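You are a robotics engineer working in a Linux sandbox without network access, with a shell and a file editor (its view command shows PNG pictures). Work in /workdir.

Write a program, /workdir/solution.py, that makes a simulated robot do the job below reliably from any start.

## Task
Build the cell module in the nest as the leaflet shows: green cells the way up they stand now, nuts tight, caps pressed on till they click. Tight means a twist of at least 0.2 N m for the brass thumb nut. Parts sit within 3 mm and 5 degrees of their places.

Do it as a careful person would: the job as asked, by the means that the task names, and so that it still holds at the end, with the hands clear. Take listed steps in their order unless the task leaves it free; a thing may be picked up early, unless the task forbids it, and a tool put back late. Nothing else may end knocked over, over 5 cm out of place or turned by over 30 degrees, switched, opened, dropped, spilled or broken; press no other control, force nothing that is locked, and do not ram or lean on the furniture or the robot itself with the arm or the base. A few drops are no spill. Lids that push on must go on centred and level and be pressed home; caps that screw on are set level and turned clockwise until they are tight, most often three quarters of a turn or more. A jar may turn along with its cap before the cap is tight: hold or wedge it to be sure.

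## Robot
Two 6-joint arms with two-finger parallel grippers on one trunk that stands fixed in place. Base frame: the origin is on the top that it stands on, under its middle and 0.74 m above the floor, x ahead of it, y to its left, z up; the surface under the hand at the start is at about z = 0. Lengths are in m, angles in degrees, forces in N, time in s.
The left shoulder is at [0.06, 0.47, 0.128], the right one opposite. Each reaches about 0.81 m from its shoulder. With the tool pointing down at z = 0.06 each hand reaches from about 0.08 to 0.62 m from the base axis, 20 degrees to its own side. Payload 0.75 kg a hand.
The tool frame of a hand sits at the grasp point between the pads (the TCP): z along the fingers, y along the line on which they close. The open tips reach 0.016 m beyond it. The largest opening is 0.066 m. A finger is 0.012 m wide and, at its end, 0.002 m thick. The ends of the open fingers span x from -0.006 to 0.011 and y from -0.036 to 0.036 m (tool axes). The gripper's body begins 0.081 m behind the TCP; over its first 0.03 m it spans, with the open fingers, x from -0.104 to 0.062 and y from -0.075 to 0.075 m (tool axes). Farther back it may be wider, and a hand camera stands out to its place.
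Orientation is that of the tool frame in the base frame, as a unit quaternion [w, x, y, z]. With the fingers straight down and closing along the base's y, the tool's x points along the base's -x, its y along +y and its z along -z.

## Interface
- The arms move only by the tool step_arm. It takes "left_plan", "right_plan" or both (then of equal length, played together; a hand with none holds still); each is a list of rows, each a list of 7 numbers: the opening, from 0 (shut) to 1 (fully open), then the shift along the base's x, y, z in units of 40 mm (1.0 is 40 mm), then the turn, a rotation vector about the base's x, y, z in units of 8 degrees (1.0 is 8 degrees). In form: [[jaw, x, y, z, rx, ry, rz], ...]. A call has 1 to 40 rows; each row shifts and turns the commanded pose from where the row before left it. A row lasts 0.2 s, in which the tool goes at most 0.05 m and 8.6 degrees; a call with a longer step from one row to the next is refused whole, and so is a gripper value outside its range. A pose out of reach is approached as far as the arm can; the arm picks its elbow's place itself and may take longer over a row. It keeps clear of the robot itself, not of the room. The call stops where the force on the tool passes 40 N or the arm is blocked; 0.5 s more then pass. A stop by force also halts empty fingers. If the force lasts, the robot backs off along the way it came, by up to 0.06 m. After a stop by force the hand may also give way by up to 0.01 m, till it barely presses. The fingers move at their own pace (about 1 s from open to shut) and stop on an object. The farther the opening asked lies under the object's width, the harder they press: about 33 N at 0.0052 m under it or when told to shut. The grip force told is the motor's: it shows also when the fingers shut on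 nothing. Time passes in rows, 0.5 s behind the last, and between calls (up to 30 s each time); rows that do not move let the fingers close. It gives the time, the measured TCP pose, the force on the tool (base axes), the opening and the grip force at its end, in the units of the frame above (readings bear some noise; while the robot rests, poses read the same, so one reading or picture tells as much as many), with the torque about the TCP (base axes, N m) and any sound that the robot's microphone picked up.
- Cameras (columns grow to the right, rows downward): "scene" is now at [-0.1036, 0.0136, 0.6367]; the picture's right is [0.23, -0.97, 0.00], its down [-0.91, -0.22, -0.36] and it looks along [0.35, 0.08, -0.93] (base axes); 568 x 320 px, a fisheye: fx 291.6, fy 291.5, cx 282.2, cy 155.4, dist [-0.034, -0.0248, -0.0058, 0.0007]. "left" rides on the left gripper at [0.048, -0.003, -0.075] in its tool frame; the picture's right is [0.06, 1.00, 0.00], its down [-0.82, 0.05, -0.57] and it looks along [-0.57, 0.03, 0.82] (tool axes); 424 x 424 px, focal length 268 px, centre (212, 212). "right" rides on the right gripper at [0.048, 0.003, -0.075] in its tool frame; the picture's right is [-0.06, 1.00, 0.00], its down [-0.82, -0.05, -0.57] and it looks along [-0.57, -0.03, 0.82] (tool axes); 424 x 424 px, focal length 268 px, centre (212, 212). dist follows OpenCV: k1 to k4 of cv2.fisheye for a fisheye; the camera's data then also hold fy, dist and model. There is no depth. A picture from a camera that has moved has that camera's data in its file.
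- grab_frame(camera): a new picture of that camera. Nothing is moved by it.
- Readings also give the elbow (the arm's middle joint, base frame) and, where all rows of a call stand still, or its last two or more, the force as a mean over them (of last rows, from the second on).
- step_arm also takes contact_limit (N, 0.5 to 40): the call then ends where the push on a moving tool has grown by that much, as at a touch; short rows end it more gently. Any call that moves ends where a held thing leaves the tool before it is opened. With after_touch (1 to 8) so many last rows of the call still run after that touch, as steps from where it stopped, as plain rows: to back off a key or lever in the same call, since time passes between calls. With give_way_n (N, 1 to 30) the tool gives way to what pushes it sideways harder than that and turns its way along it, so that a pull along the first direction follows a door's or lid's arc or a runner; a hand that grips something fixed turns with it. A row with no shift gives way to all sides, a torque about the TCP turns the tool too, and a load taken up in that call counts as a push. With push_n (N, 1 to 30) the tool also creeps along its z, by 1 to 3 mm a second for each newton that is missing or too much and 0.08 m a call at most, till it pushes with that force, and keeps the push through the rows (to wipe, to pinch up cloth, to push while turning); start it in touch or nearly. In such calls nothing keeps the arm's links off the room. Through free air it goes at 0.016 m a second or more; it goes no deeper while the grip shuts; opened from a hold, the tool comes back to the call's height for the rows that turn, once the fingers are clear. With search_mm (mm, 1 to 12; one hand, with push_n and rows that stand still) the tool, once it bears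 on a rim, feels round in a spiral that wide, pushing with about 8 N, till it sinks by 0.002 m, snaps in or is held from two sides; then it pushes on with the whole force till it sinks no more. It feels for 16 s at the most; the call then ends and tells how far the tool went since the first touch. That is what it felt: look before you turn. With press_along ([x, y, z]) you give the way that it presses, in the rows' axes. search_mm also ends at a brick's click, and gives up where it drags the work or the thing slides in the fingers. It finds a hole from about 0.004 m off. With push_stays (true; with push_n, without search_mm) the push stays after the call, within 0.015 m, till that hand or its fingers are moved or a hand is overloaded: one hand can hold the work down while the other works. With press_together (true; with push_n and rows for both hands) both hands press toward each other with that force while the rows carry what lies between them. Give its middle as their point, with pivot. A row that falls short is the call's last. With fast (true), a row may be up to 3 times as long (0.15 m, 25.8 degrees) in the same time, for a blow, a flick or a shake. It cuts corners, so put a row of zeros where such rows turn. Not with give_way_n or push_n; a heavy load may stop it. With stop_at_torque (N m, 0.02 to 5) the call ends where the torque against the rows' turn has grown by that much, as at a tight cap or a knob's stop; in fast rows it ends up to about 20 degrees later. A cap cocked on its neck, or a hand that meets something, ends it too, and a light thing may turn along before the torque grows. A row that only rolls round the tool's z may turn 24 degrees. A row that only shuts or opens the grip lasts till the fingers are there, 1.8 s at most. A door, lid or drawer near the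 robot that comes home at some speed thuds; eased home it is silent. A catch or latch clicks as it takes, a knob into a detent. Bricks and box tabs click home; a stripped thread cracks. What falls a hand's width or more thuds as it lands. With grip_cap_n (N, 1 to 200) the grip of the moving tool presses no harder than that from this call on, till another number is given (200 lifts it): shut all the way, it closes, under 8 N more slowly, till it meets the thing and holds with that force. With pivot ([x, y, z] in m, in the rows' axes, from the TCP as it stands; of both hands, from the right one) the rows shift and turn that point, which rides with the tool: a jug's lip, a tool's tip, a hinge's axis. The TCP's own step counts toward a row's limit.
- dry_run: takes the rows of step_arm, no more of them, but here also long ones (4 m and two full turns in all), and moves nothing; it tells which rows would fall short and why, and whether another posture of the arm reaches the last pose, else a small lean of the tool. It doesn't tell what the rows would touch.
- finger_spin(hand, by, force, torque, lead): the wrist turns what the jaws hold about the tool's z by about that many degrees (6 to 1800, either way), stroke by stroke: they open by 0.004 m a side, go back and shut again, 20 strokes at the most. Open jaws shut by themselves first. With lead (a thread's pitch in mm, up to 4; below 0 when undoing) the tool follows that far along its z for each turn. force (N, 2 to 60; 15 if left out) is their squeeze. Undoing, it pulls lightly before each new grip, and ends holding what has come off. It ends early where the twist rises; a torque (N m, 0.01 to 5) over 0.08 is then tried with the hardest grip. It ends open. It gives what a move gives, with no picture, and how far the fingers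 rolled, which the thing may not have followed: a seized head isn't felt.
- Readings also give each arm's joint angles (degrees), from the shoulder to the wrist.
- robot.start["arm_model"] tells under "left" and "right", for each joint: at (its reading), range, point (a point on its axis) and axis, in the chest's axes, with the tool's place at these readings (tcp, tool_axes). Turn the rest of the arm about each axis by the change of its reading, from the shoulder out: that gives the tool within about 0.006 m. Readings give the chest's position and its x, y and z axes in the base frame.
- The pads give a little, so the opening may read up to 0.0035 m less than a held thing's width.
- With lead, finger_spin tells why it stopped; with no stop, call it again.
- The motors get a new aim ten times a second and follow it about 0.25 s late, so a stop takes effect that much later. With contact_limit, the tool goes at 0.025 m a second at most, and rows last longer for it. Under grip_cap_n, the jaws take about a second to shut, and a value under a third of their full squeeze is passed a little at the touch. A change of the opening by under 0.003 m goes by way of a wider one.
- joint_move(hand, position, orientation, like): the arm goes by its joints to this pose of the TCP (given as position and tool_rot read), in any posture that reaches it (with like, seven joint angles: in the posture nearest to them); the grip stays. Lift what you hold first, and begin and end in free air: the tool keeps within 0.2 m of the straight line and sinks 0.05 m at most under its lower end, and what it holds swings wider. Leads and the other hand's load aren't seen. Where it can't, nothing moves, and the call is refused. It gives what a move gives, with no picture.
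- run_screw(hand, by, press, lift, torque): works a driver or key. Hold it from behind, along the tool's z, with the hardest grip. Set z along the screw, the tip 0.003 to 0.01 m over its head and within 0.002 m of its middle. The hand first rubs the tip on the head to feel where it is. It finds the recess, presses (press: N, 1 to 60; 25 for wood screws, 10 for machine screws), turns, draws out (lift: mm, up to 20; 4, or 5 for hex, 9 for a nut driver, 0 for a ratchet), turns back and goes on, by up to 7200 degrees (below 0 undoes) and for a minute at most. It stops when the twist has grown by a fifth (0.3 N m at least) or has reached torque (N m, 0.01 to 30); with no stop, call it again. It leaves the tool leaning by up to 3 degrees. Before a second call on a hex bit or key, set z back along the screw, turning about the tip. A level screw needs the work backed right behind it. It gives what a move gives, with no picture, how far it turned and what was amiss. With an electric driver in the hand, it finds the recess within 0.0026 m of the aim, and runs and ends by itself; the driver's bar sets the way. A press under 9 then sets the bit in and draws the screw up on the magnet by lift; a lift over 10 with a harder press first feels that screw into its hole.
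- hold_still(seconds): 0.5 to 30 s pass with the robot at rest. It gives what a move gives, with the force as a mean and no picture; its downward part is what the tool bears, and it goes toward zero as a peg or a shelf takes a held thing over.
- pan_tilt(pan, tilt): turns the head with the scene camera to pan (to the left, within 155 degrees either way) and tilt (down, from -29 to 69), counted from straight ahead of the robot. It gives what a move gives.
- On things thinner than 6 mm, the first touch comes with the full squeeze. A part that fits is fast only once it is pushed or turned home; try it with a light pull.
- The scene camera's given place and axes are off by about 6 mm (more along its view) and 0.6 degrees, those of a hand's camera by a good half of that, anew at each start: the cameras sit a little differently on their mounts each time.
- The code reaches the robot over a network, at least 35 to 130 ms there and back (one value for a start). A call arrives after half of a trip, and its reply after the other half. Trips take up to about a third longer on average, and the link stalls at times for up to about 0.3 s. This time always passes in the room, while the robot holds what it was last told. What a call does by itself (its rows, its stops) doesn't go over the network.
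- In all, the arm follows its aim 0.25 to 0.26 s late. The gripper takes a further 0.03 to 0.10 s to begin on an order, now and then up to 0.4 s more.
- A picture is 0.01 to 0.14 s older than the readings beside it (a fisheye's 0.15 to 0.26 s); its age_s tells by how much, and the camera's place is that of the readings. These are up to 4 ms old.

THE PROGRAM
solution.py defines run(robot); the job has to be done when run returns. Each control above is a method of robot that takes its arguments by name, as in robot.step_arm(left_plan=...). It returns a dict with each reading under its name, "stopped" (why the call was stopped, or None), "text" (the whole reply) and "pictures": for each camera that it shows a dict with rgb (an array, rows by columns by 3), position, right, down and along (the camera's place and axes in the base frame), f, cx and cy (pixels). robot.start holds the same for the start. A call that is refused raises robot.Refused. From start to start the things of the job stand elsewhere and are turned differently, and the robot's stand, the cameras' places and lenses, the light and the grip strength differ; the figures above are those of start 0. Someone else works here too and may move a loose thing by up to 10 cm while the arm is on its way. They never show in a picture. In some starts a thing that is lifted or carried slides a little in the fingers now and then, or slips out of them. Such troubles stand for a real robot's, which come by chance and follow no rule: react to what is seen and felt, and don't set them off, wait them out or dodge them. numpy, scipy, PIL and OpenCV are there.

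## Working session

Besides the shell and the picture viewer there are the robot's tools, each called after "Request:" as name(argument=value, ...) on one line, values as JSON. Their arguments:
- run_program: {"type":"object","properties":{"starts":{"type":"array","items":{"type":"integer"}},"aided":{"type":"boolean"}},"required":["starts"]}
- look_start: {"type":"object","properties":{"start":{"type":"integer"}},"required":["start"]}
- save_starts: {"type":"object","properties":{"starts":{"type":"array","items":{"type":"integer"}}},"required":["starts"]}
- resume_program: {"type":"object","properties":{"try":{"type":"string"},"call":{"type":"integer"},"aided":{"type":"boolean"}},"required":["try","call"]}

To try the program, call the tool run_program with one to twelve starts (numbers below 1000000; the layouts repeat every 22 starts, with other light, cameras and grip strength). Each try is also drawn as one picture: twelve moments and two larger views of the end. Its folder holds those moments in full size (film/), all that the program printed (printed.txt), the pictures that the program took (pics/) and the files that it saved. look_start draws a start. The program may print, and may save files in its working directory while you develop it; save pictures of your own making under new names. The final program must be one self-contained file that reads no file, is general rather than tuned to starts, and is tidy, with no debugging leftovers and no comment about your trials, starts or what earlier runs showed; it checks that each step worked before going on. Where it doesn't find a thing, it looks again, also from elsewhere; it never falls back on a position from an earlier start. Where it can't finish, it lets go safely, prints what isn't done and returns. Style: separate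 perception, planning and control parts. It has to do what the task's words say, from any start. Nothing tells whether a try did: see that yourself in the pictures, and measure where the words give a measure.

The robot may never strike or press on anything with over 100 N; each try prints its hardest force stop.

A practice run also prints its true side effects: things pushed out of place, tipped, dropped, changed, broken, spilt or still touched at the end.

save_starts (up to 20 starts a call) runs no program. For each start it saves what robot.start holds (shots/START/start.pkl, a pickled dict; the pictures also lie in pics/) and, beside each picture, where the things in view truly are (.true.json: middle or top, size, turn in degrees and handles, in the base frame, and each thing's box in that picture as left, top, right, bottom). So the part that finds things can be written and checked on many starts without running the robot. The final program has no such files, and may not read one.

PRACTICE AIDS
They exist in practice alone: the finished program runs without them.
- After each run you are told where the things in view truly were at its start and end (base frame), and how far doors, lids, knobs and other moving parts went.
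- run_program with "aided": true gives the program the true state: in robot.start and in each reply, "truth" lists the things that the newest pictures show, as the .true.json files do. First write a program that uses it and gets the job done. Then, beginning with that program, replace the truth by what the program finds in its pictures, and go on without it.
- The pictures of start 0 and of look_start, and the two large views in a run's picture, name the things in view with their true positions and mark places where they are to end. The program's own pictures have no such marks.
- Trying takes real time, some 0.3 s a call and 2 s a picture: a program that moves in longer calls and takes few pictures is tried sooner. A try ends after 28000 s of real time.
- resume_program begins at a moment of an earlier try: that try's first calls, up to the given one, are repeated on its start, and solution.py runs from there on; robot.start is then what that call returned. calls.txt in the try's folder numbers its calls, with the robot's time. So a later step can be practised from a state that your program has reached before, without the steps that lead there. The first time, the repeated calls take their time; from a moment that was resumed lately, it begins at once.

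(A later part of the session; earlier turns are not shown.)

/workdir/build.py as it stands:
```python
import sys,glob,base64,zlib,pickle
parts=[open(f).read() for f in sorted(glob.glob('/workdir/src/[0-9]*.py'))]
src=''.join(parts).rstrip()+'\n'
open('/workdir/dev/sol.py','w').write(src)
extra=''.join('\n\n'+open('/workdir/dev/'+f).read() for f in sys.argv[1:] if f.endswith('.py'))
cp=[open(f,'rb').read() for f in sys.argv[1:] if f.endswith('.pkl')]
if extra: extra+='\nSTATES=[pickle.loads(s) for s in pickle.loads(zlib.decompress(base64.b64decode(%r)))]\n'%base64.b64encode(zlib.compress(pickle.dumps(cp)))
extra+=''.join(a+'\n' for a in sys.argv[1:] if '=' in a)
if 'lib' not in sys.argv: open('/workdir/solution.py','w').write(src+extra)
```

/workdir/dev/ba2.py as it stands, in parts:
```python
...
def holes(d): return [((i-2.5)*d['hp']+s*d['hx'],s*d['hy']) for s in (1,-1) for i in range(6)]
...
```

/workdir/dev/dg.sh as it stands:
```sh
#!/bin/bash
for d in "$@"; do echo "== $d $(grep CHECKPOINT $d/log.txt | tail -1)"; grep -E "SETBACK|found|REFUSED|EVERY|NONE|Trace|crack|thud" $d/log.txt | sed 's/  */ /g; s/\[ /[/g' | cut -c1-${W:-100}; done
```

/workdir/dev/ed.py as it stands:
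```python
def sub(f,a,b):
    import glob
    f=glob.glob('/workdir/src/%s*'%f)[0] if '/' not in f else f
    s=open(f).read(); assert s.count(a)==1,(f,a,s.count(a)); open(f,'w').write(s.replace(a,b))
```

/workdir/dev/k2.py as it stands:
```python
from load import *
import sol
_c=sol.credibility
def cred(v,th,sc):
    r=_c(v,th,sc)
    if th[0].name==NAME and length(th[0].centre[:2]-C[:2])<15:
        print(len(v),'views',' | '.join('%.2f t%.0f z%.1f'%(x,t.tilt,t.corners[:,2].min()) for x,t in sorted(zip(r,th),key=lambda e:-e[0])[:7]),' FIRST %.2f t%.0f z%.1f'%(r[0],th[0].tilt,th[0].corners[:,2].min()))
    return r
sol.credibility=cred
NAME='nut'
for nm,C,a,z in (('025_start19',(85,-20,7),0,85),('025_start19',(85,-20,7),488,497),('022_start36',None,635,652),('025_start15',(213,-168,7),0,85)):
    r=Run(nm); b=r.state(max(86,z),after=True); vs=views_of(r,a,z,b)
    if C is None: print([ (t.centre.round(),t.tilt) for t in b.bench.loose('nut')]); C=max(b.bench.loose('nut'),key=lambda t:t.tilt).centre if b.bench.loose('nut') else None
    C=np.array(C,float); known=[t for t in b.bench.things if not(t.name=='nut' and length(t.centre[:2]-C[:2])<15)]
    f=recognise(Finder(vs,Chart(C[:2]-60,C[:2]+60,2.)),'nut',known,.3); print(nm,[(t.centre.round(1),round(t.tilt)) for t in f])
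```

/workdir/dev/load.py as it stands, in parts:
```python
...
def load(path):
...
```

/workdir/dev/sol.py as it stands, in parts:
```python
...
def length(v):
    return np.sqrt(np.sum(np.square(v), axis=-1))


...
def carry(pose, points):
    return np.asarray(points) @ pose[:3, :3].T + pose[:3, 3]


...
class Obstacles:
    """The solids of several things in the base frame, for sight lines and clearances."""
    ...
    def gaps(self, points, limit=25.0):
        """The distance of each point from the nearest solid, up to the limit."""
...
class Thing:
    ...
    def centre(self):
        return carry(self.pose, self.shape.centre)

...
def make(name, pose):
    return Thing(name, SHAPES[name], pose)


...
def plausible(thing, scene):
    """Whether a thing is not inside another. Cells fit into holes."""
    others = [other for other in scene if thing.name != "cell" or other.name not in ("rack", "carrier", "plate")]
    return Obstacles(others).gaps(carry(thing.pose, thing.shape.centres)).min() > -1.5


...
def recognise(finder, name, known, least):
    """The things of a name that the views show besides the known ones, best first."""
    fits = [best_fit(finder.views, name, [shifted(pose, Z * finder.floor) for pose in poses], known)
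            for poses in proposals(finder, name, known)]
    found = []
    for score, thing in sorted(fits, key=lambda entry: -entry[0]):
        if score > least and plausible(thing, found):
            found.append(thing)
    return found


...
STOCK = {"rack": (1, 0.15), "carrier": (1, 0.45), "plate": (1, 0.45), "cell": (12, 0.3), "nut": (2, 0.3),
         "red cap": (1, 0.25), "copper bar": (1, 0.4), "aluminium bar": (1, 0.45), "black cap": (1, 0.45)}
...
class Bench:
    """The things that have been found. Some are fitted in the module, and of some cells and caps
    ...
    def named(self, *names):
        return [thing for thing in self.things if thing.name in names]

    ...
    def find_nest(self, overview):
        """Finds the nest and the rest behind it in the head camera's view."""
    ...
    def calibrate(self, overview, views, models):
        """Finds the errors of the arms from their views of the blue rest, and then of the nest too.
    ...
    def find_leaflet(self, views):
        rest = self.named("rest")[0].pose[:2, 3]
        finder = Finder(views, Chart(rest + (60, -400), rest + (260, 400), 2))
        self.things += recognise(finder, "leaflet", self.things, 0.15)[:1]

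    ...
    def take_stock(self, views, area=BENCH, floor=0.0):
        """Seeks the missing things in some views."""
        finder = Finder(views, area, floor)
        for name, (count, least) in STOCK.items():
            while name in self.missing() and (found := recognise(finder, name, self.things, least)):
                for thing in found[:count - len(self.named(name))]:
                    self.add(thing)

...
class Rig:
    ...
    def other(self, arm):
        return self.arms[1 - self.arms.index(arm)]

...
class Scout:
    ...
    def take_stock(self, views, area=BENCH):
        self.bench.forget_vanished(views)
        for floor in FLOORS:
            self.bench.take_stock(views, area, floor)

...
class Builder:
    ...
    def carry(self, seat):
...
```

```bash
cd /workdir/dev && cat > k5.py <<'E'
from load import *
import sol
_b=sol.best_fit
def bf(views,name,poses,scene):
    s,t=_b(views,name,poses,scene)
    if name=='cell': print('  prop',len(poses),make(name,poses[0]).centre.round(0),'-> %.2f'%s,t.centre.round(1),'tilt %.0f'%t.tilt)
    return s,t
sol.best_fit=bf
s=int(sys.argv[1])
rig,views,truth=load(s); b=Bench(); models=[a.model for a in rig.arms]
b.find_nest(views[0]); b.calibrate(views[0],views[1:],models); b.find_leaflet(views)
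for k in list(STOCK)[4:]: STOCK.pop(k)
b.take_stock(views)
T=np.array([u['centre'] for u in truth if 'green' in u['name']])*1000
C=np.array([c.centre for c in b.named('cell')])
for t in T: print(t.round(0),(C[length(C-t).argmin()]-t).round(1))
E
export OMP_NUM_THREADS=1; python k5.py 11 > ../tmp/o1 2>&1 & python k5.py 18 > ../tmp/o2 2>&1; wait; cat ../tmp/o1 ../tmp/o2
```

```text
  prop 1 [134. -32.  32.] -> 0.84 [131.6 -31.9  32.5] tilt 0
  prop 1 [458. 124.  32.] -> 0.72 [457.9 124.7  32.5] tilt 0
  prop 1 [386. 116.  32.] -> 0.71 [384.9 117.4  32.5] tilt 0
  prop 1 [318. 336.  32.] -> 0.68 [317.9 338.2  32.5] tilt 0
  prop 1 [230.  96.  32.] -> 0.60 [230.1  93.4  32.5] tilt 0
  prop 1 [382. 188.  32.] -> 0.60 [381.  188.8  32.5] tilt 0
  prop 1 [322. 396.  32.] -> 0.64 [323.5 396.4  32.5] tilt 0
  prop 1 [ 98. 292.  32.] -> 0.85 [ 96.5 291.6  32.5] tilt 0
  prop 1 [218. 404.  32.] -> 0.74 [216.7 407.4  32.5] tilt 0
  prop 1 [118. 160.  32.] -> 0.77 [113.3 159.9  32.5] tilt 0
  prop 1 [106. 208.  32.] -> 0.80 [104.2 210.2  32.5] tilt 0
  prop 1 [26. 88. 32.] -> 0.32 [24.9 89.  32.5] tilt 0
  prop 1 [234.  80.  32.] -> 0.13 [232.4  79.6  31.6] tilt 2
  prop 1 [334. 408.  32.] -> 0.21 [332.  406.2  31.6] tilt 4
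  prop 1 [102. 156.  32.] -> 0.20 [106.  153.7  33.6] tilt 5
  prop 1 [310. 384.  32.] -> 0.37 [315.9 389.1  32.5] tilt 0
  prop 1 [222. 420.  32.] -> 0.47 [217.7 410.5  32.5] tilt 0
  prop 1 [370. 120.  32.] -> 0.15 [372.  121.7  32.5] tilt 0
  prop 1 [366. 184.  32.] -> 0.19 [366.9 183.3  32.5] tilt 0
  prop 1 [302. 332.  32.] -> 0.26 [307.4 330.3  32.5] tilt 0
  prop 1 [42. 92. 32.] -> 0.27 [36.2 92.1 32.5] tilt 0
  prop 1 [330. 348.  32.] -> 0.15 [328.5 346.8  32.5] tilt 0
  prop 1 [442. 128.  32.] -> 0.21 [445.9 128.1  31.5] tilt 4
  prop 1 [382. 132.  32.] -> 0.12 [383.  128.8  31.7] tilt 5
  prop 1 [118. -28.  32.] -> 0.09 [118.5 -30.9  32. ] tilt 3
  prop 1 [474. 128.  32.] -> 0.09 [471.9 124.7  32.5] tilt 0
  prop 1 [10. 84. 32.] -> 0.18 [12.3 82.2 32.5] tilt 0
  prop 1 [130. -16.  32.] -> 0.09 [131.4 -17.8  31.5] tilt 2
  prop 1 [214. 388.  32.] -> 0.33 [217.2 392.6  32.5] tilt 0
  prop 1 [370. 200.  32.] -> 0.06 [369.4 200.   32.5] tilt 0
  prop 1 [ 90. 212.  32.] -> 0.06 [ 90.8 213.   32.5] tilt 0
  prop 1 [402. 112.  32.] -> 0.12 [396.9 112.6  32.5] tilt 0
  prop 1 [ 82. 296.  32.] -> 0.03 [ 80.  294.9  32.5] tilt 0
  prop 1 [454. 140.  32.] -> 0.09 [451.9 138.2  32.5] tilt 0
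  prop 1 [102. 276.  32.] -> 0.12 [104.  279.6  32.5] tilt 0
  prop 1 [218.  84.  32.] -> 0.07 [219.4  82.9  32.5] tilt 0
  prop 1 [398. 184.  32.] -> 0.07 [397.5 186.3  31.5] tilt 3
  prop 1 [338. 392.  32.] -> 0.04 [338.2 392.9  32.5] tilt 0
  prop 1 [138. -48.  32.] -> 0.03 [136.8 -46.8  32.5] tilt 0
  prop 1 [298. 372.  32.] -> 0.04 [299.8 374.9  32.5] tilt 0
[120. 157.  33.] [-6.7  2.9 -0.5]
[139. -35.  33.] [-7.4  3.1 -0.5]
[332. 392.  33.] [-8.5  4.4 -0.5]
[392. 113.  33.] [-7.1  4.4 -0.5]
[112. 207.  33.] [-7.8  3.2 -0.5]
[327. 334.  33.] [-9.1  4.2 -0.5]
[225. 404.  33.] [-8.3  3.4 -0.5]
[104. 288.  33.] [-7.5  3.6 -0.5]
[237.  89.  33.] [-6.9  4.4 -0.5]
[465. 120.  33.] [-7.1  4.7 -0.5]
[32. 87. 33.] [81.3 72.9 -0.5]
[387. 184.  33.] [-6.   4.8 -0.5]
  prop 1 [ 58. 268.  32.] -> 0.84 [ 54.3 269.9  32.5] tilt 0
  prop 1 [514. 380.  32.] -> 0.80 [514.6 381.8  32.5] tilt 0
  prop 1 [134. 308.  32.] -> 0.78 [131.5 310.2  32.5] tilt 0
  prop 1 [202. 268.  32.] -> 0.78 [202.7 268.1  32.5] tilt 0
  prop 1 [478. 152.  32.] -> 0.88 [480.2 151.8  32.5] tilt 0
  prop 1 [342. 476.  32.] -> 0.79 [340.3 477.8  32.5] tilt 0
  prop 1 [230. 460.  32.] -> 0.75 [231.2 461.9  32.5] tilt 0
  prop 1 [482. 208.  32.] -> 0.82 [483.7 211.7  32.5] tilt 0
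  prop 1 [206. 196.  32.] -> 0.79 [207.9 196.3  32.5] tilt 0
  prop 1 [374. 292.  32.] -> 0.48 [373.5 292.2  32.5] tilt 0
  prop 1 [222. 500.  32.] -> 0.19 [224.8 500.8  32.5] tilt 0
  prop 1 [238. 504.  32.] -> 0.11 [236.4 504.7  32.5] tilt 0
  prop 1 [206. 496.  32.] -> 0.11 [204.6 498.5  35.8] tilt 4
  prop 1 [346. 220.  32.] -> 0.26 [349.  219.7  33.6] tilt 4
  prop 1 [350. 236.  32.] -> 0.29 [349.7 236.9  32.8] tilt 5
  prop 1 [ 42. 272.  32.] -> 0.23 [ 49.8 272.4  32.5] tilt 0
  prop 1 [342. 204.  32.] -> 0.17 [344.5 205.6  32.6] tilt 6
  prop 1 [486. 224.  32.] -> 0.20 [487.4 219.8  32.5] tilt 0
  prop 1 [254. 508.  32.] -> 0.05 [253.1 507.8  32.5] tilt 0
  prop 1 [226. 476.  32.] -> 0.30 [230.6 474.7  32.5] tilt 0
  prop 1 [526. 392.  32.] -> 0.19 [522.2 387.9  31.7] tilt 5
  prop 1 [122. 320.  32.] -> 0.15 [126.4 320.   31.7] tilt 4
  prop 1 [330. 464.  32.] -> 0.29 [332.6 468.2  31.5] tilt 4
  prop 1 [338. 188.  32.] -> 0.14 [341.9 190.8  33. ] tilt 4
  prop 1 [334. 232.  32.] -> 0.08 [336.3 231.6  31.9] tilt 6
  prop 1 [346. 492.  32.] -> 0.19 [342.  491.8  32.5] tilt 0
  prop 1 [242. 472.  32.] -> 0.13 [240.  473.3  32.5] tilt 0
  prop 1 [502. 368.  32.] -> 0.25 [505.  374.2  32.5] tilt 0
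  prop 1 [190. 256.  32.] -> 0.17 [191.5 257.8  32.5] tilt 0
  prop 1 [494. 156.  32.] -> 0.15 [493.3 155.6  31.8] tilt 3
  prop 1 [358. 288.  32.] -> 0.13 [358.7 285.8  34.3] tilt 1
  prop 1 [206. 284.  32.] -> 0.16 [205.5 281.6  31.1] tilt 1
  prop 1 [474. 136.  32.] -> 0.05 [473.2 137.7  32.5] tilt 0
  prop 1 [330. 216.  32.] -> 0.06 [330.9 214.   32.9] tilt 5
  prop 1 [222. 200.  32.] -> 0.16 [220.5 202.6  32.5] tilt 0
  prop 1 [218. 272.  32.] -> 0.07 [217.2 270.6  33.9] tilt 1
  prop 1 [138. 324.  32.] -> 0.11 [138.2 320.9  32.5] tilt 0
  prop 1 [498. 212.  32.] -> 0.15 [498.8 212.   32.5] tilt 0
  prop 1 [194. 484.  32.] -> 0.03 [192.6 483.9  32.5] tilt 0
  prop 1 [462. 148.  32.] -> 0.07 [464.  149.7  32.5] tilt 0
  prop 2 [222. 508.  24.] -> 0.71 [220.3 511.    8.9] tilt 90
[346. 478.  33.] [-5.7 -0.2 -0.5]
[485. 152.  33.] [-4.8 -0.2 -0.5]
[489. 212.  33.] [-5.3 -0.3 -0.5]
[520. 382.  33.] [-5.4 -0.2 -0.5]
[136. 311.  33.] [-4.5 -0.8 -0.5]
[236. 463.  33.] [-4.8 -1.1 -0.5]
[ 59. 271.  33.] [-4.7 -1.1 -0.5]
[213. 197.  33.] [-5.1 -0.7 -0.5]
[207. 269.  33.] [-4.3 -0.9 -0.5]
[226. 512.   9.] [-5.7 -1.  -0.1]
[351. 216.   9.] [22.5 76.2 23.5]
[377. 292.  38.] [-3.5  0.2 -5.5]
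```

```bash
cd /workdir/dev && python - <<'E'
from ed import sub
sub('35','''    """Whether a thing is not inside another. Cells fit into holes."""
    others = [other for other in scene if thing.name != "cell" or other.name not in ("rack", "carrier", "plate")]
    return Obstacles(others).gaps(carry(thing.pose, thing.shape.centres)).min() > -1.5
''','''    """Whether a thing is not inside another, nor partly inside one of its kind. Cells fit into holes."""
    others = [other for other in scene if thing.name != "cell" or other.name not in ("rack", "carrier", "plate")]
    twins = [other for other in scene if other.name == thing.name]
    return (Obstacles(others).gaps(carry(thing.pose, thing.shape.centres)).min() > -1.5
            and Obstacles(twins).gaps(carry(thing.pose, thing.shape.points)).min() > -3)
''')
sub('35','''    """The things of a name that the views show besides the known ones, best first."""
''','''    """The things of a name that the views show besides the known ones, best first. Finds that
    are much weaker than the best are left for the next time, when more is known."""
''')
sub('35','''        if score > least and plausible(thing, found):
            found.append(thing)
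''','''        if score > least and plausible(thing, found):
            found.append(thing)
            least = max(least, 0.65 * score)
''')
E
python ../build.py lib; export OMP_NUM_THREADS=1; python k5.py 11 > ../tmp/o1 2>&1 & python k5.py 18 > ../tmp/o2 2>&1; wait; tail -n +41 ../tmp/o1; tail -n +41 ../tmp/o2; python k2.py
```

```text
  prop 1 [26. 88. 32.] -> 0.32 [24.9 89.  32.5] tilt 0
  prop 1 [42. 92. 32.] -> 0.27 [36.2 92.1 32.5] tilt 0
  prop 1 [10. 84. 32.] -> 0.18 [12.3 82.2 32.5] tilt 0
  prop 31 [26. 88. 16.] -> 0.73 [25.5 89.3 32.5] tilt 0
[120. 157.  33.] [-6.7  2.9 -0.5]
[139. -35.  33.] [-7.4  3.1 -0.5]
[332. 392.  33.] [-8.5  4.4 -0.5]
[392. 113.  33.] [-7.1  4.4 -0.5]
[112. 207.  33.] [-7.8  3.2 -0.5]
[327. 334.  33.] [-9.1  4.2 -0.5]
[225. 404.  33.] [-8.3  3.4 -0.5]
[104. 288.  33.] [-7.5  3.6 -0.5]
[237.  89.  33.] [-6.9  4.4 -0.5]
[465. 120.  33.] [-7.1  4.7 -0.5]
[32. 87. 33.] [-6.5  2.3 -0.5]
[387. 184.  33.] [-6.   4.8 -0.5]
  prop 2 [222. 508.  24.] -> 0.71 [220.3 511.    8.9] tilt 90
  prop 1 [374. 292.  32.] -> 0.48 [373.5 292.2  32.5] tilt 0
  prop 1 [346. 220.  32.] -> 0.26 [349.  219.7  33.6] tilt 4
  prop 1 [350. 236.  32.] -> 0.29 [349.7 236.9  32.8] tilt 5
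  prop 1 [342. 204.  32.] -> 0.17 [344.5 205.6  32.6] tilt 6
  prop 1 [338. 188.  32.] -> 0.14 [341.9 190.8  33. ] tilt 4
  prop 1 [334. 232.  32.] -> 0.08 [336.3 231.6  31.9] tilt 6
  prop 1 [358. 288.  32.] -> 0.13 [358.7 285.8  34.3] tilt 1
  prop 1 [330. 216.  32.] -> 0.06 [330.9 214.   32.9] tilt 5
  prop 1 [326. 200.  32.] -> 0.04 [326.5 199.6  32.5] tilt 0
  prop 1 [358. 208.  32.] -> 0.05 [356.8 208.7  32.5] tilt 0
  prop 1 [370. 276.  32.] -> 0.25 [369.6 277.9  35.7] tilt 3
  prop 1 [354. 192.  32.] -> 0.16 [349.5 191.8  32.6] tilt 4
  prop 1 [362. 304.  32.] -> 0.12 [363.4 303.5  32.5] tilt 0
  prop 1 [318. 228.  32.] -> 0.02 [317.8 228.9  32.5] tilt 0
  prop 1 [390. 296.  32.] -> 0.05 [388.5 297.6  32.5] tilt 0
  prop 1 [346. 252.  32.] -> 0.10 [348.3 249.4  32.5] tilt 0
  prop 31 [346. 228.  10.] -> 0.54 [346.7 224.6   8.9] tilt 90
  prop 31 [342. 196.  10.] -> 0.45 [345.9 198.9   8.9] tilt 90
  prop 31 [374. 292.  40.] -> 0.63 [373.2 292.1  38.2] tilt 1
  prop 31 [314. 224.  40.] -> 0.05 [316.9 223.4  20.9] tilt 90
[346. 478.  33.] [-5.7 -0.2 -0.5]
[485. 152.  33.] [-4.8 -0.2 -0.5]
[489. 212.  33.] [-5.3 -0.3 -0.5]
[520. 382.  33.] [-5.4 -0.2 -0.5]
[136. 311.  33.] [-4.5 -0.8 -0.5]
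[236. 463.  33.] [-4.8 -1.1 -0.5]
[ 59. 271.  33.] [-4.7 -1.1 -0.5]
[213. 197.  33.] [-5.1 -0.7 -0.5]
[207. 269.  33.] [-4.3 -0.9 -0.5]
[226. 512.   9.] [-5.7 -1.  -0.1]
[351. 216.   9.] [-4.3  8.6 -0.1]
[377. 292.  38.] [-3.8  0.1  0.2]
7 views 0.75 t4 z-1.1 | 0.70 t14 z-1.5 | 0.70 t0 z-0.0 | 0.69 t0 z-0.0 | 0.69 t0 z-0.0 | 0.68 t168 z0.9 | 0.67 t14 z-1.5  FIRST 0.75 t4 z-1.1
025_start19 [(array([ 85.3, -21.1,   9.3]), 0)]
4 views 0.70 t3 z0.1 | 0.69 t0 z0.0 | 0.68 t0 z0.0 | 0.67 t0 z0.0 | 0.60 t15 z-1.1 | 0.58 t16 z-0.6 | 0.55 t20 z-0.7  FIRST 0.70 t3 z0.1
025_start19 [(array([ 85.2, -21.1,   9.3]), 0)]
[(array([272., -87., 104.]), np.float64(0.17699277939088448))]
022_start36 []
7 views 0.77 t27 z0.9 | 0.76 t21 z0.9 | 0.75 t24 z0.8 | 0.74 t24 z0.7 | 0.70 t33 z0.0 | 0.70 t33 z0.0 | 0.69 t164 z1.0  FIRST 0.76 t21 z0.9
025_start15 [(array([ 209. , -167.7,   11. ]), 33)]
```

```bash
cd /workdir && python build.py trace.py && cp -r src bak/src_05 && free -m
```

```text
               total        used        free      shared  buff/cache   available
Mem:            3987         356        3548          13         316        3630
Swap:              0           0           0
```

Request:
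run_program(starts=[39,29,37,41,32])

```text
start 39: the program ran to its end; ended at 709 s after 455 calls; force stops 0; side effects: cm plate is still touched; picture: runs/026_start39/film.png
truly, at the start (base frame, m): black cell carrier middle [0.078, -0.149, 0.042], turned -141.0 degrees; green battery cell middle [0.438, 0.403, 0.033], turned 74.0 degrees; green battery cell middle [0.279, 0.512, 0.033], turned -32.0 degrees; green battery cell middle [0.105, 0.253, 0.009], turned 3.0 degrees; green battery cell middle [0.458, 0.357, 0.033], turned -94.0 degrees; green battery cell middle [0.15, 0.328, 0.033], turned -116.0 degrees; green battery cell middle [0.422, 0.301, 0.033], turned 135.0 degrees; green battery cell middle [0.396, 0.405, 0.033], turned -48.0 degrees; green battery cell middle [0.163, 0.167, 0.033], turned 9.0 degrees; green battery cell middle [0.181, 0.489, 0.033], turned 131.0 degrees; green battery cell middle [0.45, 0.154, 0.033], turned -77.0 degrees; green battery cell middle [0.091, 0.321, 0.033], turned -113.0 degrees; green battery cell middle [0.152, 0.282, 0.033], turned 148.0 degrees; black top plate middle [0.246, -0.296, 0.009], turned 109.0 degrees; aluminium busbar middle [0.299, 0.107, 0.008], turned 90.0 degrees; copper busbar middle [0.381, 0.131, 0.025], turned -90.0 degrees
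truly, at the end (base frame, m): black cell carrier middle [0.225, 0.1, 0.054], turned -90.0 degrees; green battery cell middle [0.213, 0.12, 0.072], turned 14.0 degrees; green battery cell middle [0.213, 0.094, 0.049], turned -119.0 degrees; green battery cell middle [0.212, 0.05, 0.049], turned -68.0 degrees; green battery cell middle [0.213, 0.16, 0.049], turned 115.0 degrees; green battery cell middle [0.236, 0.105, 0.049], turned -117.0 degrees; green battery cell middle [0.238, 0.039, 0.049], turned 81.0 degrees; green battery cell middle [0.212, 0.139, 0.049], turned -101.0 degrees; green battery cell middle [0.236, 0.149, 0.049], turned 21.0 degrees; green battery cell middle [0.212, 0.072, 0.049], turned -103.0 degrees; green battery cell middle [0.237, 0.061, 0.049], turned -101.0 degrees; green battery cell middle [0.237, 0.128, 0.049], turned -99.0 degrees; green battery cell middle [0.237, 0.083, 0.049], turned 133.0 degrees; black top plate middle [0.223, 0.093, 0.115], turned -90.0 degrees; aluminium busbar middle [0.079, 0.136, 0.011], turned 42.0 degrees; red terminal cap middle [0.305, -0.144, 0.009], turned -166.0 degrees
  r = _umath_linalg.det(a, signature=signature)
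rm/_rotation.pyx", line 1159, in scipy.spatial.transform._rotation.Rotation.from_matrix
    u, s, vh = gufunc(a, signature=signature)
               ~~~~~~^^^^^^^^^^^^^^^^^^^^^^^^
    raise LinAlgError("SVD did not converge")
numpy.linalg.LinAlgError: SVD did not converge

start 29: the program ran to its end; ended at 4401 s after 2053 calls; force stops 0; side effects: none; picture: runs/026_start29/film.png
truly, at the start (base frame, m): black cell carrier middle [0.137, -0.181, 0.042], turned 103.0 degrees; green battery cell middle [0.498, 0.07, 0.033], turned -91.0 degrees; green battery cell middle [0.483, 0.176, 0.033], turned -89.0 degrees; green battery cell middle [0.207, -0.038, 0.033], turned 150.0 degrees; green battery cell middle [0.394, 0.12, 0.015], turned 7.0 degrees; green battery cell middle [0.172, 0.408, 0.033], turned 30.0 degrees; green battery cell middle [0.327, 0.411, 0.033], turned 108.0 degrees; green battery cell middle [0.277, 0.384, 0.033], turned 141.0 degrees; green battery cell middle [0.304, 0.14, 0.033], turned 42.0 degrees; green battery cell middle [0.538, 0.236, 0.033], turned 127.0 degrees; green battery cell middle [0.224, 0.274, 0.033], turned -151.0 degrees; green battery cell middle [0.451, 0.313, 0.033], turned -36.0 degrees; green battery cell middle [0.132, 0.195, 0.033], turned -127.0 degrees; black top plate middle [0.343, -0.284, 0.009], turned -111.0 degrees; aluminium busbar middle [0.324, -0.223, 0.019], turned 165.0 degrees; copper busbar middle [0.454, 0.035, 0.015], turned -87.0 degrees
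truly, at the end (base frame, m): black cell carrier middle [0.274, -0.001, 0.054], turned 90.0 degrees; green battery cell middle [0.261, -0.028, 0.049], turned -117.0 degrees; green battery cell middle [0.262, 0.06, 0.049], turned -48.0 degrees; green battery cell middle [0.262, 0.016, 0.049], turned 93.0 degrees; green battery cell middle [0.262, 0.038, 0.049], turned 39.0 degrees; green battery cell middle [0.262, -0.007, 0.049], turned 81.0 degrees; black top plate middle [0.274, -0.001, 0.08], turned -90.0 degrees; aluminium busbar middle [0.274, -0.05, 0.092], turned -90.0 degrees; copper busbar middle [0.276, 0.049, 0.096], turned 93.0 degrees; brass thumb nut middle [0.274, -0.085, 0.092], turned -66.0 degrees; brass thumb nut middle [0.274, 0.083, 0.093], turned -96.0 degrees; black terminal cap middle [0.277, 0.037, 0.104], turned 104.0 degrees; supply tray middle [0.335, 0.255, 0.011], turned -90.0 degrees; clipboard middle [0.585, 0.49, 0.009], turned -87.0 degrees
Not fitted: black cap, red cap. Last trouble: the black cap cannot be found.

start 37: the program ran to its end; ended at 1121 s after 669 calls; force stops 0; side effects: none; picture: runs/026_start37/film.png
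truly, at the start (base frame, m): black cell carrier middle [0.095, -0.232, 0.042], turned -121.0 degrees; green battery cell middle [0.179, 0.023, 0.033], turned -18.0 degrees; green battery cell middle [0.503, -0.072, 0.033], turned -164.0 degrees; green battery cell middle [0.227, 0.035, 0.033], turned -101.0 degrees; green battery cell middle [0.131, 0.122, 0.033], turned 135.0 degrees; green battery cell middle [0.209, -0.053, 0.033], turned -118.0 degrees; green battery cell middle [0.232, 0.336, 0.033], turned 5.0 degrees; green battery cell middle [0.478, 0.15, 0.033], turned -50.0 degrees; green battery cell middle [0.211, 0.187, 0.033], turned 102.0 degrees; green battery cell middle [0.482, 0.23, 0.033], turned -83.0 degrees; green battery cell middle [0.464, 0.086, 0.033], turned 75.0 degrees; green battery cell middle [0.11, 0.023, 0.033], turned 51.0 degrees; green battery cell middle [0.176, 0.065, 0.033], turned -177.0 degrees; black top plate middle [0.299, -0.348, 0.009], turned 7.0 degrees; aluminium busbar middle [0.334, -0.07, 0.024], turned 81.0 degrees; copper busbar middle [0.424, -0.051, 0.021], turned -129.0 degrees
truly, at the end (base frame, m): black cell carrier middle [0.275, -0.1, 0.054], turned -90.0 degrees; green battery cell middle [0.287, -0.072, 0.049], turned -36.0 degrees; green battery cell middle [0.263, -0.04, 0.049], turned -100.0 degrees; green battery cell middle [0.287, -0.094, 0.049], turned -111.0 degrees; green battery cell middle [0.286, -0.161, 0.049], turned 120.0 degrees; green battery cell middle [0.287, -0.116, 0.049], turned -129.0 degrees; green battery cell middle [0.262, -0.149, 0.049], turned -53.0 degrees; green battery cell middle [0.262, -0.083, 0.049], turned -96.0 degrees; green battery cell middle [0.263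, -0.061, 0.049], turned 102.0 degrees; green battery cell middle [0.262, -0.105, 0.049], turned -127.0 degrees; green battery cell middle [0.263, -0.127, 0.049], turned 60.0 degrees; green battery cell middle [0.287, -0.05, 0.049], turned 12.0 degrees; green battery cell middle [0.287, -0.138, 0.049], turned -147.0 degrees; black top plate middle [0.275, -0.1, 0.08], turned 89.0 degrees; aluminium busbar middle [0.274, -0.149, 0.092], turned -90.0 degrees; copper busbar middle [0.276, -0.051, 0.092], turned 90.0 degrees
The module is built.

start 41: the program ran to its end; ended at 1173 s after 720 calls; force stops 0; side effects: none; picture: runs/026_start41/film.png
truly, at the start (base frame, m): black cell carrier middle [0.093, -0.277, 0.042], turned -47.0 degrees; green battery cell middle [0.227, 0.257, 0.033], turned 166.0 degrees; green battery cell middle [0.081, 0.107, 0.033], turned 101.0 degrees; green battery cell middle [0.374, -0.042, 0.033], turned -103.0 degrees; green battery cell middle [0.33, 0.042, 0.033], turned 45.0 degrees; green battery cell middle [0.117, 0.045, 0.033], turned 125.0 degrees; green battery cell middle [0.168, 0.281, 0.033], turned 84.0 degrees; green battery cell middle [0.063, 0.205, 0.033], turned -155.0 degrees; green battery cell middle [0.266, 0.338, 0.033], turned 88.0 degrees; green battery cell middle [0.011, 0.1, 0.033], turned -24.0 degrees; green battery cell middle [0.431, 0.161, 0.033], turned 53.0 degrees; green battery cell middle [0.319, 0.179, 0.033], turned 68.0 degrees; green battery cell middle [0.116, 0.309, 0.033], turned 61.0 degrees; black top plate middle [0.338, -0.424, 0.009], turned 88.0 degrees; aluminium busbar middle [0.339, -0.384, 0.021], turned 152.0 degrees; copper busbar middle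 [0.267, -0.117, 0.02], turned -173.0 degrees
truly, at the end (base frame, m): black cell carrier middle [0.175, -0.1, 0.054], turned -90.0 degrees; green battery cell middle [0.163, -0.128, 0.049], turned 119.0 degrees; green battery cell middle [0.188, -0.117, 0.049], turned 97.0 degrees; green battery cell middle [0.188, -0.051, 0.049], turned -91.0 degrees; green battery cell middle [0.188, -0.095, 0.049], turned 78.0 degrees; green battery cell middle [0.188, -0.073, 0.049], turned 107.0 degrees; green battery cell middle [0.188, -0.139, 0.049], turned 68.0 degrees; green battery cell middle [0.164, -0.04, 0.049], turned 131.0 degrees; green battery cell middle [0.163, -0.083, 0.049], turned 23.0 degrees; green battery cell middle [0.163, -0.15, 0.049], turned -41.0 degrees; green battery cell middle [0.187, -0.161, 0.049], turned -25.0 degrees; green battery cell middle [0.163, -0.062, 0.049], turned 38.0 degrees; green battery cell middle [0.163, -0.106, 0.049], turned 41.0 degrees; black top plate middle [0.175, -0.1, 0.08], turned 90.0 degrees; aluminium busbar middle [0.175, -0.149, 0.092], turned -91.0 degrees; copper busbar middle [0.176, -0.051, 0.092], turned 90.0 degrees
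The module is built.

start 32: the program ran to its end; ended at 1130 s after 729 calls; force stops 0; side effects: none; picture: runs/026_start32/film.png
truly, at the start (base frame, m): black cell carrier middle [0.107, -0.285, 0.042], turned -101.0 degrees; green battery cell middle [0.314, 0.348, 0.009], turned 28.0 degrees; green battery cell middle [0.151, 0.118, 0.033], turned 62.0 degrees; green battery cell middle [0.384, 0.053, 0.033], turned 153.0 degrees; green battery cell middle [0.418, 0.196, 0.033], turned -95.0 degrees; green battery cell middle [0.103, 0.053, 0.033], turned 58.0 degrees; green battery cell middle [0.522, 0.164, 0.033], turned 4.0 degrees; green battery cell middle [0.209, -0.002, 0.033], turned 127.0 degrees; green battery cell middle [0.159, 0.184, 0.033], turned 28.0 degrees; green battery cell middle [0.229, 0.334, 0.033], turned -50.0 degrees; green battery cell middle [0.348, -0.013, 0.033], turned 63.0 degrees; green battery cell middle [0.502, 0.208, 0.033], turned -44.0 degrees; green battery cell middle [0.506, -0.075, 0.033], turned 16.0 degrees; black top plate middle [0.344, -0.339, 0.009], turned -19.0 degrees; aluminium busbar middle [0.291, -0.294, 0.021], turned 131.0 degrees; copper busbar middle [0.403, -0.065, 0.021], turned -26.0 degrees
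truly, at the end (base frame, m): black cell carrier middle [0.276, -0.101, 0.054], turned -90.0 degrees; green battery cell middle [0.264, -0.151, 0.049], turned -147.0 degrees; green battery cell middle [0.289, -0.117, 0.049], turned 64.0 degrees; green battery cell middle [0.264, -0.084, 0.049], turned -138.0 degrees; green battery cell middle [0.289, -0.096, 0.049], turned 31.0 degrees; green battery cell middle [0.264, -0.128, 0.049], turned 0.0 degrees; green battery cell middle [0.264, -0.106, 0.049], turned -82.0 degrees; green battery cell middle [0.264, -0.062, 0.049], turned -70.0 degrees; green battery cell middle [0.289, -0.139, 0.049], turned 65.0 degrees; black top plate middle [0.276, -0.101, 0.08], turned 90.0 degrees; aluminium busbar middle [0.276, -0.149, 0.092], turned -90.0 degrees; copper busbar middle [0.276, -0.052, 0.092], turned 90.0 degrees; brass thumb nut middle [0.276, -0.017, 0.092], turned -70.0 degrees; red terminal cap middle [0.276, -0.136, 0.099], turned 42.0 degrees; brass thumb nut middle [0.276, -0.185, 0.092], turned 174.0 degrees; black terminal cap middle [0.276, -0.065, 0.099], turned -141.0 degrees
The module is built.
```

```bash
cd /workdir; bash dev/dg.sh runs/026_start39 runs/026_start37 runs/026_start41 runs/026_start32; tail -45 runs/026_start39/log.txt | cut -c1-220
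```

```text
== runs/026_start39 [455] CHECKPOINT end cpu 199
[85] found cell 0.78 [97.4 288.4 8.9] [66.7 70.9 -66.7] tilt 90
[85] found nut 0.68 [279.1 227.5 3.2] [0.2 33.1 -0.6] tilt 33
[85] found aluminium bar 0.77 [285. 111.9 11.4] [82.6 83.5 59.7] tilt 109
[101] SETBACK the aluminium bar is not where it was
[110] found aluminium bar 0.83 [74.5 138.1 -0. ] [0. 0. 42.6] tilt 0
[322] SETBACK the cell does not sit in its seat
[331] found cell 0.83 [207.5 118.2 15.4] [-1.7 -1. -74.3] tilt 2
[355] SETBACK the arm fell short
[360] SETBACK the arm fell short
[365] SETBACK the arm fell short
[370] SETBACK the arm fell short
[455] SETBACK the arm fell short
[455] Traceback (most recent call last):
== runs/026_start37 [669] CHECKPOINT end cpu 209
[85] found nut 0.74 [213.7 -162.5 3.2] [0.8 -33. 2.6] tilt 33
[85] found copper bar 0.76 [416.6 -45.1 11.7] [-20.2 39.9 -124.2] tilt 36
[567] SETBACK the black cap is not where it was
[576] found black cap 0.51 [293.3 36.3 -1.3] [-0.3 -1.1 0.2] tilt 1
[581] SETBACK the black cap is not where it was
[590] found black cap 0.52 [293.3 36.3 -1.2] [-1.3 1.9 -0.6] tilt 2
[613] SETBACK the black cap does not sit in its seat
[623] found black cap 0.46 [272.7 -62.5 88.9] [0. 0.5 74.7] tilt 0
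[638] SETBACK the red cap is not where it was
[647] found red cap 0.78 [357.6 -196.7 6. ] [-0. 0. -0.] tilt 0
== runs/026_start41 [720] CHECKPOINT end cpu 197
[530] SETBACK the fingers missed the nut
[541] found nut 0.43 [173.4 -13.9 83.8] [0.2 -1. -75.6] tilt 1
[664] SETBACK the black cap does not sit in its seat
[674] found black cap 0.73 [173.7 -62.2 87.7] [-0.3 -0.2 74.7] tilt 0
[676] SETBACK the black cap is not where it was
[686] found black cap 0.30 [173.6 -61.8 87.7] [0. 0.7 74.7] tilt 1
== runs/026_start32 [729] CHECKPOINT end cpu 190
[85] found cell 0.69 [323.7 319.8 8.9] [-89.6 53.4 89.6] tilt 90
[623] SETBACK the nut does not sit in its seat
[633] found nut 0.68 [270.2 -184.3 84.6] [0.3 -0.2 44.6] tilt 0
[683] SETBACK the black cap does not sit in its seat
[693] found black cap 0.52 [271.1 -63.8 89.9] [-1.1 -0.5 59.7] tilt 1
         ~~~~^^^^^^^^^^^^^^^^^
  File "solution.py", line 2436, in run
    builder.build()
    ~~~~~~~~~~~~~^^
  File "solution.py", line 2425, in build
    self.attempt(self.step, SEATS[len(module)])
    ~~~~~~~~~~~~^^^^^^^^^^^^^^^^^^^^^^^^^^^^^^^
  File "solution.py", line 2370, in attempt
    action(*arguments)
    ~~~~~~^^^^^^^^^^^^
  File "solution.py", line 2496, in <lambda>
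    g=lambda *a,**k: f(orig,*a,**k)
                     ~^^^^^^^^^^^^^
  File "solution.py", line 2571, in _
    checkpoint(s,'%d %s t=%.0f'%(len(s.bench.module),seat.name,Recorder.last.get('clock',0) if hasattr(Recorder,'last') else 0)); return orig(s,seat)
                                                                                                                                         ~~~~^^^^^^^^
  File "solution.py", line 2383, in step
    handler.free(arm)
    ~~~~~~~~~~~~^^^^^
  File "solution.py", line 2065, in free
    self.rise(arm)
    ~~~~~~~~~^^^^^
  File "solution.py", line 2057, in rise
    arm.glide(self.hover(arm, arm.pose))
    ~~~~~~~~~^^^^^^^^^^^^^^^^^^^^^^^^^^^
  File "solution.py", line 1954, in glide
    return self.follow([leg[:max(1, np.isfinite(leg).all(1).sum())]], **options)
           ~~~~~~~~~~~^^^^^^^^^^^^^^^^^^^^^^^^^^^^^^^^^^^^^^^^^^^^^^^^^^^^^^^^^^
  File "solution.py", line 1943, in follow
    step = step_between(self.model.nominal(rows[-1]), self.model.nominal(command))
  File "solution.py", line 100, in step_between
    return np.concatenate([end[:3, 3] - start[:3, 3], turn_vector(end[:3, :3] @ start[:3, :3].T)])
                                                      ~~~~~~~~~~~^^^^^^^^^^^^^^^^^^^^^^^^^^^^^^^
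  File "solution.py", line 54, in turn_vector
    return unit(sine) * angle if angle < 170 else Rotation.from_matrix(matrix).as_rotvec(degrees=True)
                                                  ~~~~~~~~~~~~~~~~~~~~^^^^^^^^
  File "scipy/spatial/transform/_rotation.pyx", line 1159, in scipy.spatial.transform._rotation.Rotation.from_matrix
    u, s, vh = gufunc(a, signature=signature)
               ~~~~~~^^^^^^^^^^^^^^^^^^^^^^^^
    raise LinAlgError("SVD did not converge")
numpy.linalg.LinAlgError: SVD did not converge

[455] CHECKPOINT end cpu 199
```

```bash
cd /workdir && W=130 bash dev/dg.sh runs/026_start29 | head -70; grep CHECKPOINT runs/026_start29/log.txt | sed -n 25,60p
```

```text
== runs/026_start29 [2053] CHECKPOINT end cpu 1102
[85] found cell 0.80 [385.1 155.6 14.9] [64.4 72.3 -64.4] tilt 90
[85] found copper bar 0.73 [440.9 37.5 7.6] [-40. 38.9 -80.4] tilt 51
[630] SETBACK the arm fell short
[678] SETBACK the black cap does not sit in its seat
[697] EVERYWHERE ['black cap']
[745] EVERYWHERE ['black cap']
[801] SETBACK the black cap cannot be found
[801] EVERYWHERE ['black cap']
[857] SETBACK the black cap cannot be found
[857] EVERYWHERE ['black cap']
[905] SETBACK the black cap cannot be found
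[905] EVERYWHERE ['black cap']
[961] SETBACK the black cap cannot be found
[961] EVERYWHERE ['black cap']
[1017] found black cap 0.46 [315.7 24.3 22.1] [121. 3.1 -130.5] tilt 86
[1022] SETBACK the black cap is not where it was
[1041] EVERYWHERE ['black cap']
[1089] EVERYWHERE ['black cap']
[1145] SETBACK the black cap cannot be found
[1145] EVERYWHERE ['black cap']
[1201] found black cap 0.47 [315.7 24.2 22.1] [120.9 2.4 -131.2] tilt 85
[1203] SETBACK the black cap is not where it was
[1223] EVERYWHERE ['black cap']
[1271] EVERYWHERE ['black cap']
[1327] SETBACK the black cap cannot be found
[1327] EVERYWHERE ['black cap']
[1383] found black cap 0.47 [315.7 28.7 22.1] [121.9 1.6 -131. ] tilt 86
[1388] SETBACK the black cap is not where it was
[1407] EVERYWHERE ['black cap']
[1455] EVERYWHERE ['black cap']
[1511] SETBACK the black cap cannot be found
[1511] EVERYWHERE ['black cap']
[1567] found black cap 0.47 [315.6 35.7 22.2] [121. 1.8 -131.7] tilt 85
[1570] SETBACK the black cap is not where it was
[1589] found black cap 0.46 [299.4 15.5 3.6] [2. 36. -0.8] tilt 36
[1591] SETBACK the black cap is not where it was
[1611] EVERYWHERE ['black cap']
[1659] EVERYWHERE ['black cap']
[1715] SETBACK the black cap cannot be found
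[1715] EVERYWHERE ['black cap']
[1765] SETBACK the arm fell short
[1765] EVERYWHERE ['black cap']
[1814] SETBACK the black cap cannot be found
[1814] EVERYWHERE ['black cap']
[1870] SETBACK the black cap cannot be found
[1870] EVERYWHERE ['black cap']
[1926] found black cap 0.48 [315.7 23.1 22. ] [122.7 0.7 -131. ] tilt 86
[1928] SETBACK the black cap is not where it was
[1948] EVERYWHERE ['black cap']
[1996] EVERYWHERE ['black cap']
[2052] SETBACK the black cap cannot be found
[331] CHECKPOINT 12 cell t=0 cpu 132
[350] CHECKPOINT 12 cell t=0 cpu 136
[350] CHECKPOINT 13 plate t=0 cpu 136
[366] CHECKPOINT 13 plate t=0 cpu 141
[384] CHECKPOINT 13 plate t=0 cpu 144
[384] CHECKPOINT 14 copper bar t=0 cpu 144
[426] CHECKPOINT 14 copper bar t=0 cpu 150
[426] CHECKPOINT 15 aluminium bar t=0 cpu 150
[450] CHECKPOINT 15 aluminium bar t=0 cpu 154
[450] CHECKPOINT 16 nut t=0 cpu 154
[478] CHECKPOINT 16 nut t=0 cpu 157
[532] CHECKPOINT 17 nut t=0 cpu 160
[553] CHECKPOINT 17 nut t=0 cpu 162
[609] CHECKPOINT 18 black cap t=0 cpu 165
[630] CHECKPOINT 18 black cap t=985 cpu 168
[678] CHECKPOINT 18 black cap t=0 cpu 174
[801] CHECKPOINT 18 black cap t=0 cpu 287
[857] CHECKPOINT 18 black cap t=0 cpu 329
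[905] CHECKPOINT 18 black cap t=0 cpu 369
[961] CHECKPOINT 18 black cap t=0 cpu 400
[1022] CHECKPOINT 18 black cap t=0 cpu 432
[1145] CHECKPOINT 18 black cap t=0 cpu 578
[1203] CHECKPOINT 18 black cap t=0 cpu 597
[1327] CHECKPOINT 18 black cap t=0 cpu 686
[1388] CHECKPOINT 18 black cap t=0 cpu 706
[1511] CHECKPOINT 18 black cap t=0 cpu 807
[1570] CHECKPOINT 18 black cap t=0 cpu 827
[1591] CHECKPOINT 18 black cap t=0 cpu 852
[1715] CHECKPOINT 18 black cap t=0 cpu 944
[1765] CHECKPOINT 18 black cap t=3729 cpu 946
[1814] CHECKPOINT 18 black cap t=0 cpu 974
[1870] CHECKPOINT 18 black cap t=0 cpu 998
[1928] CHECKPOINT 18 black cap t=0 cpu 1016
[2053] CHECKPOINT end cpu 1102
```

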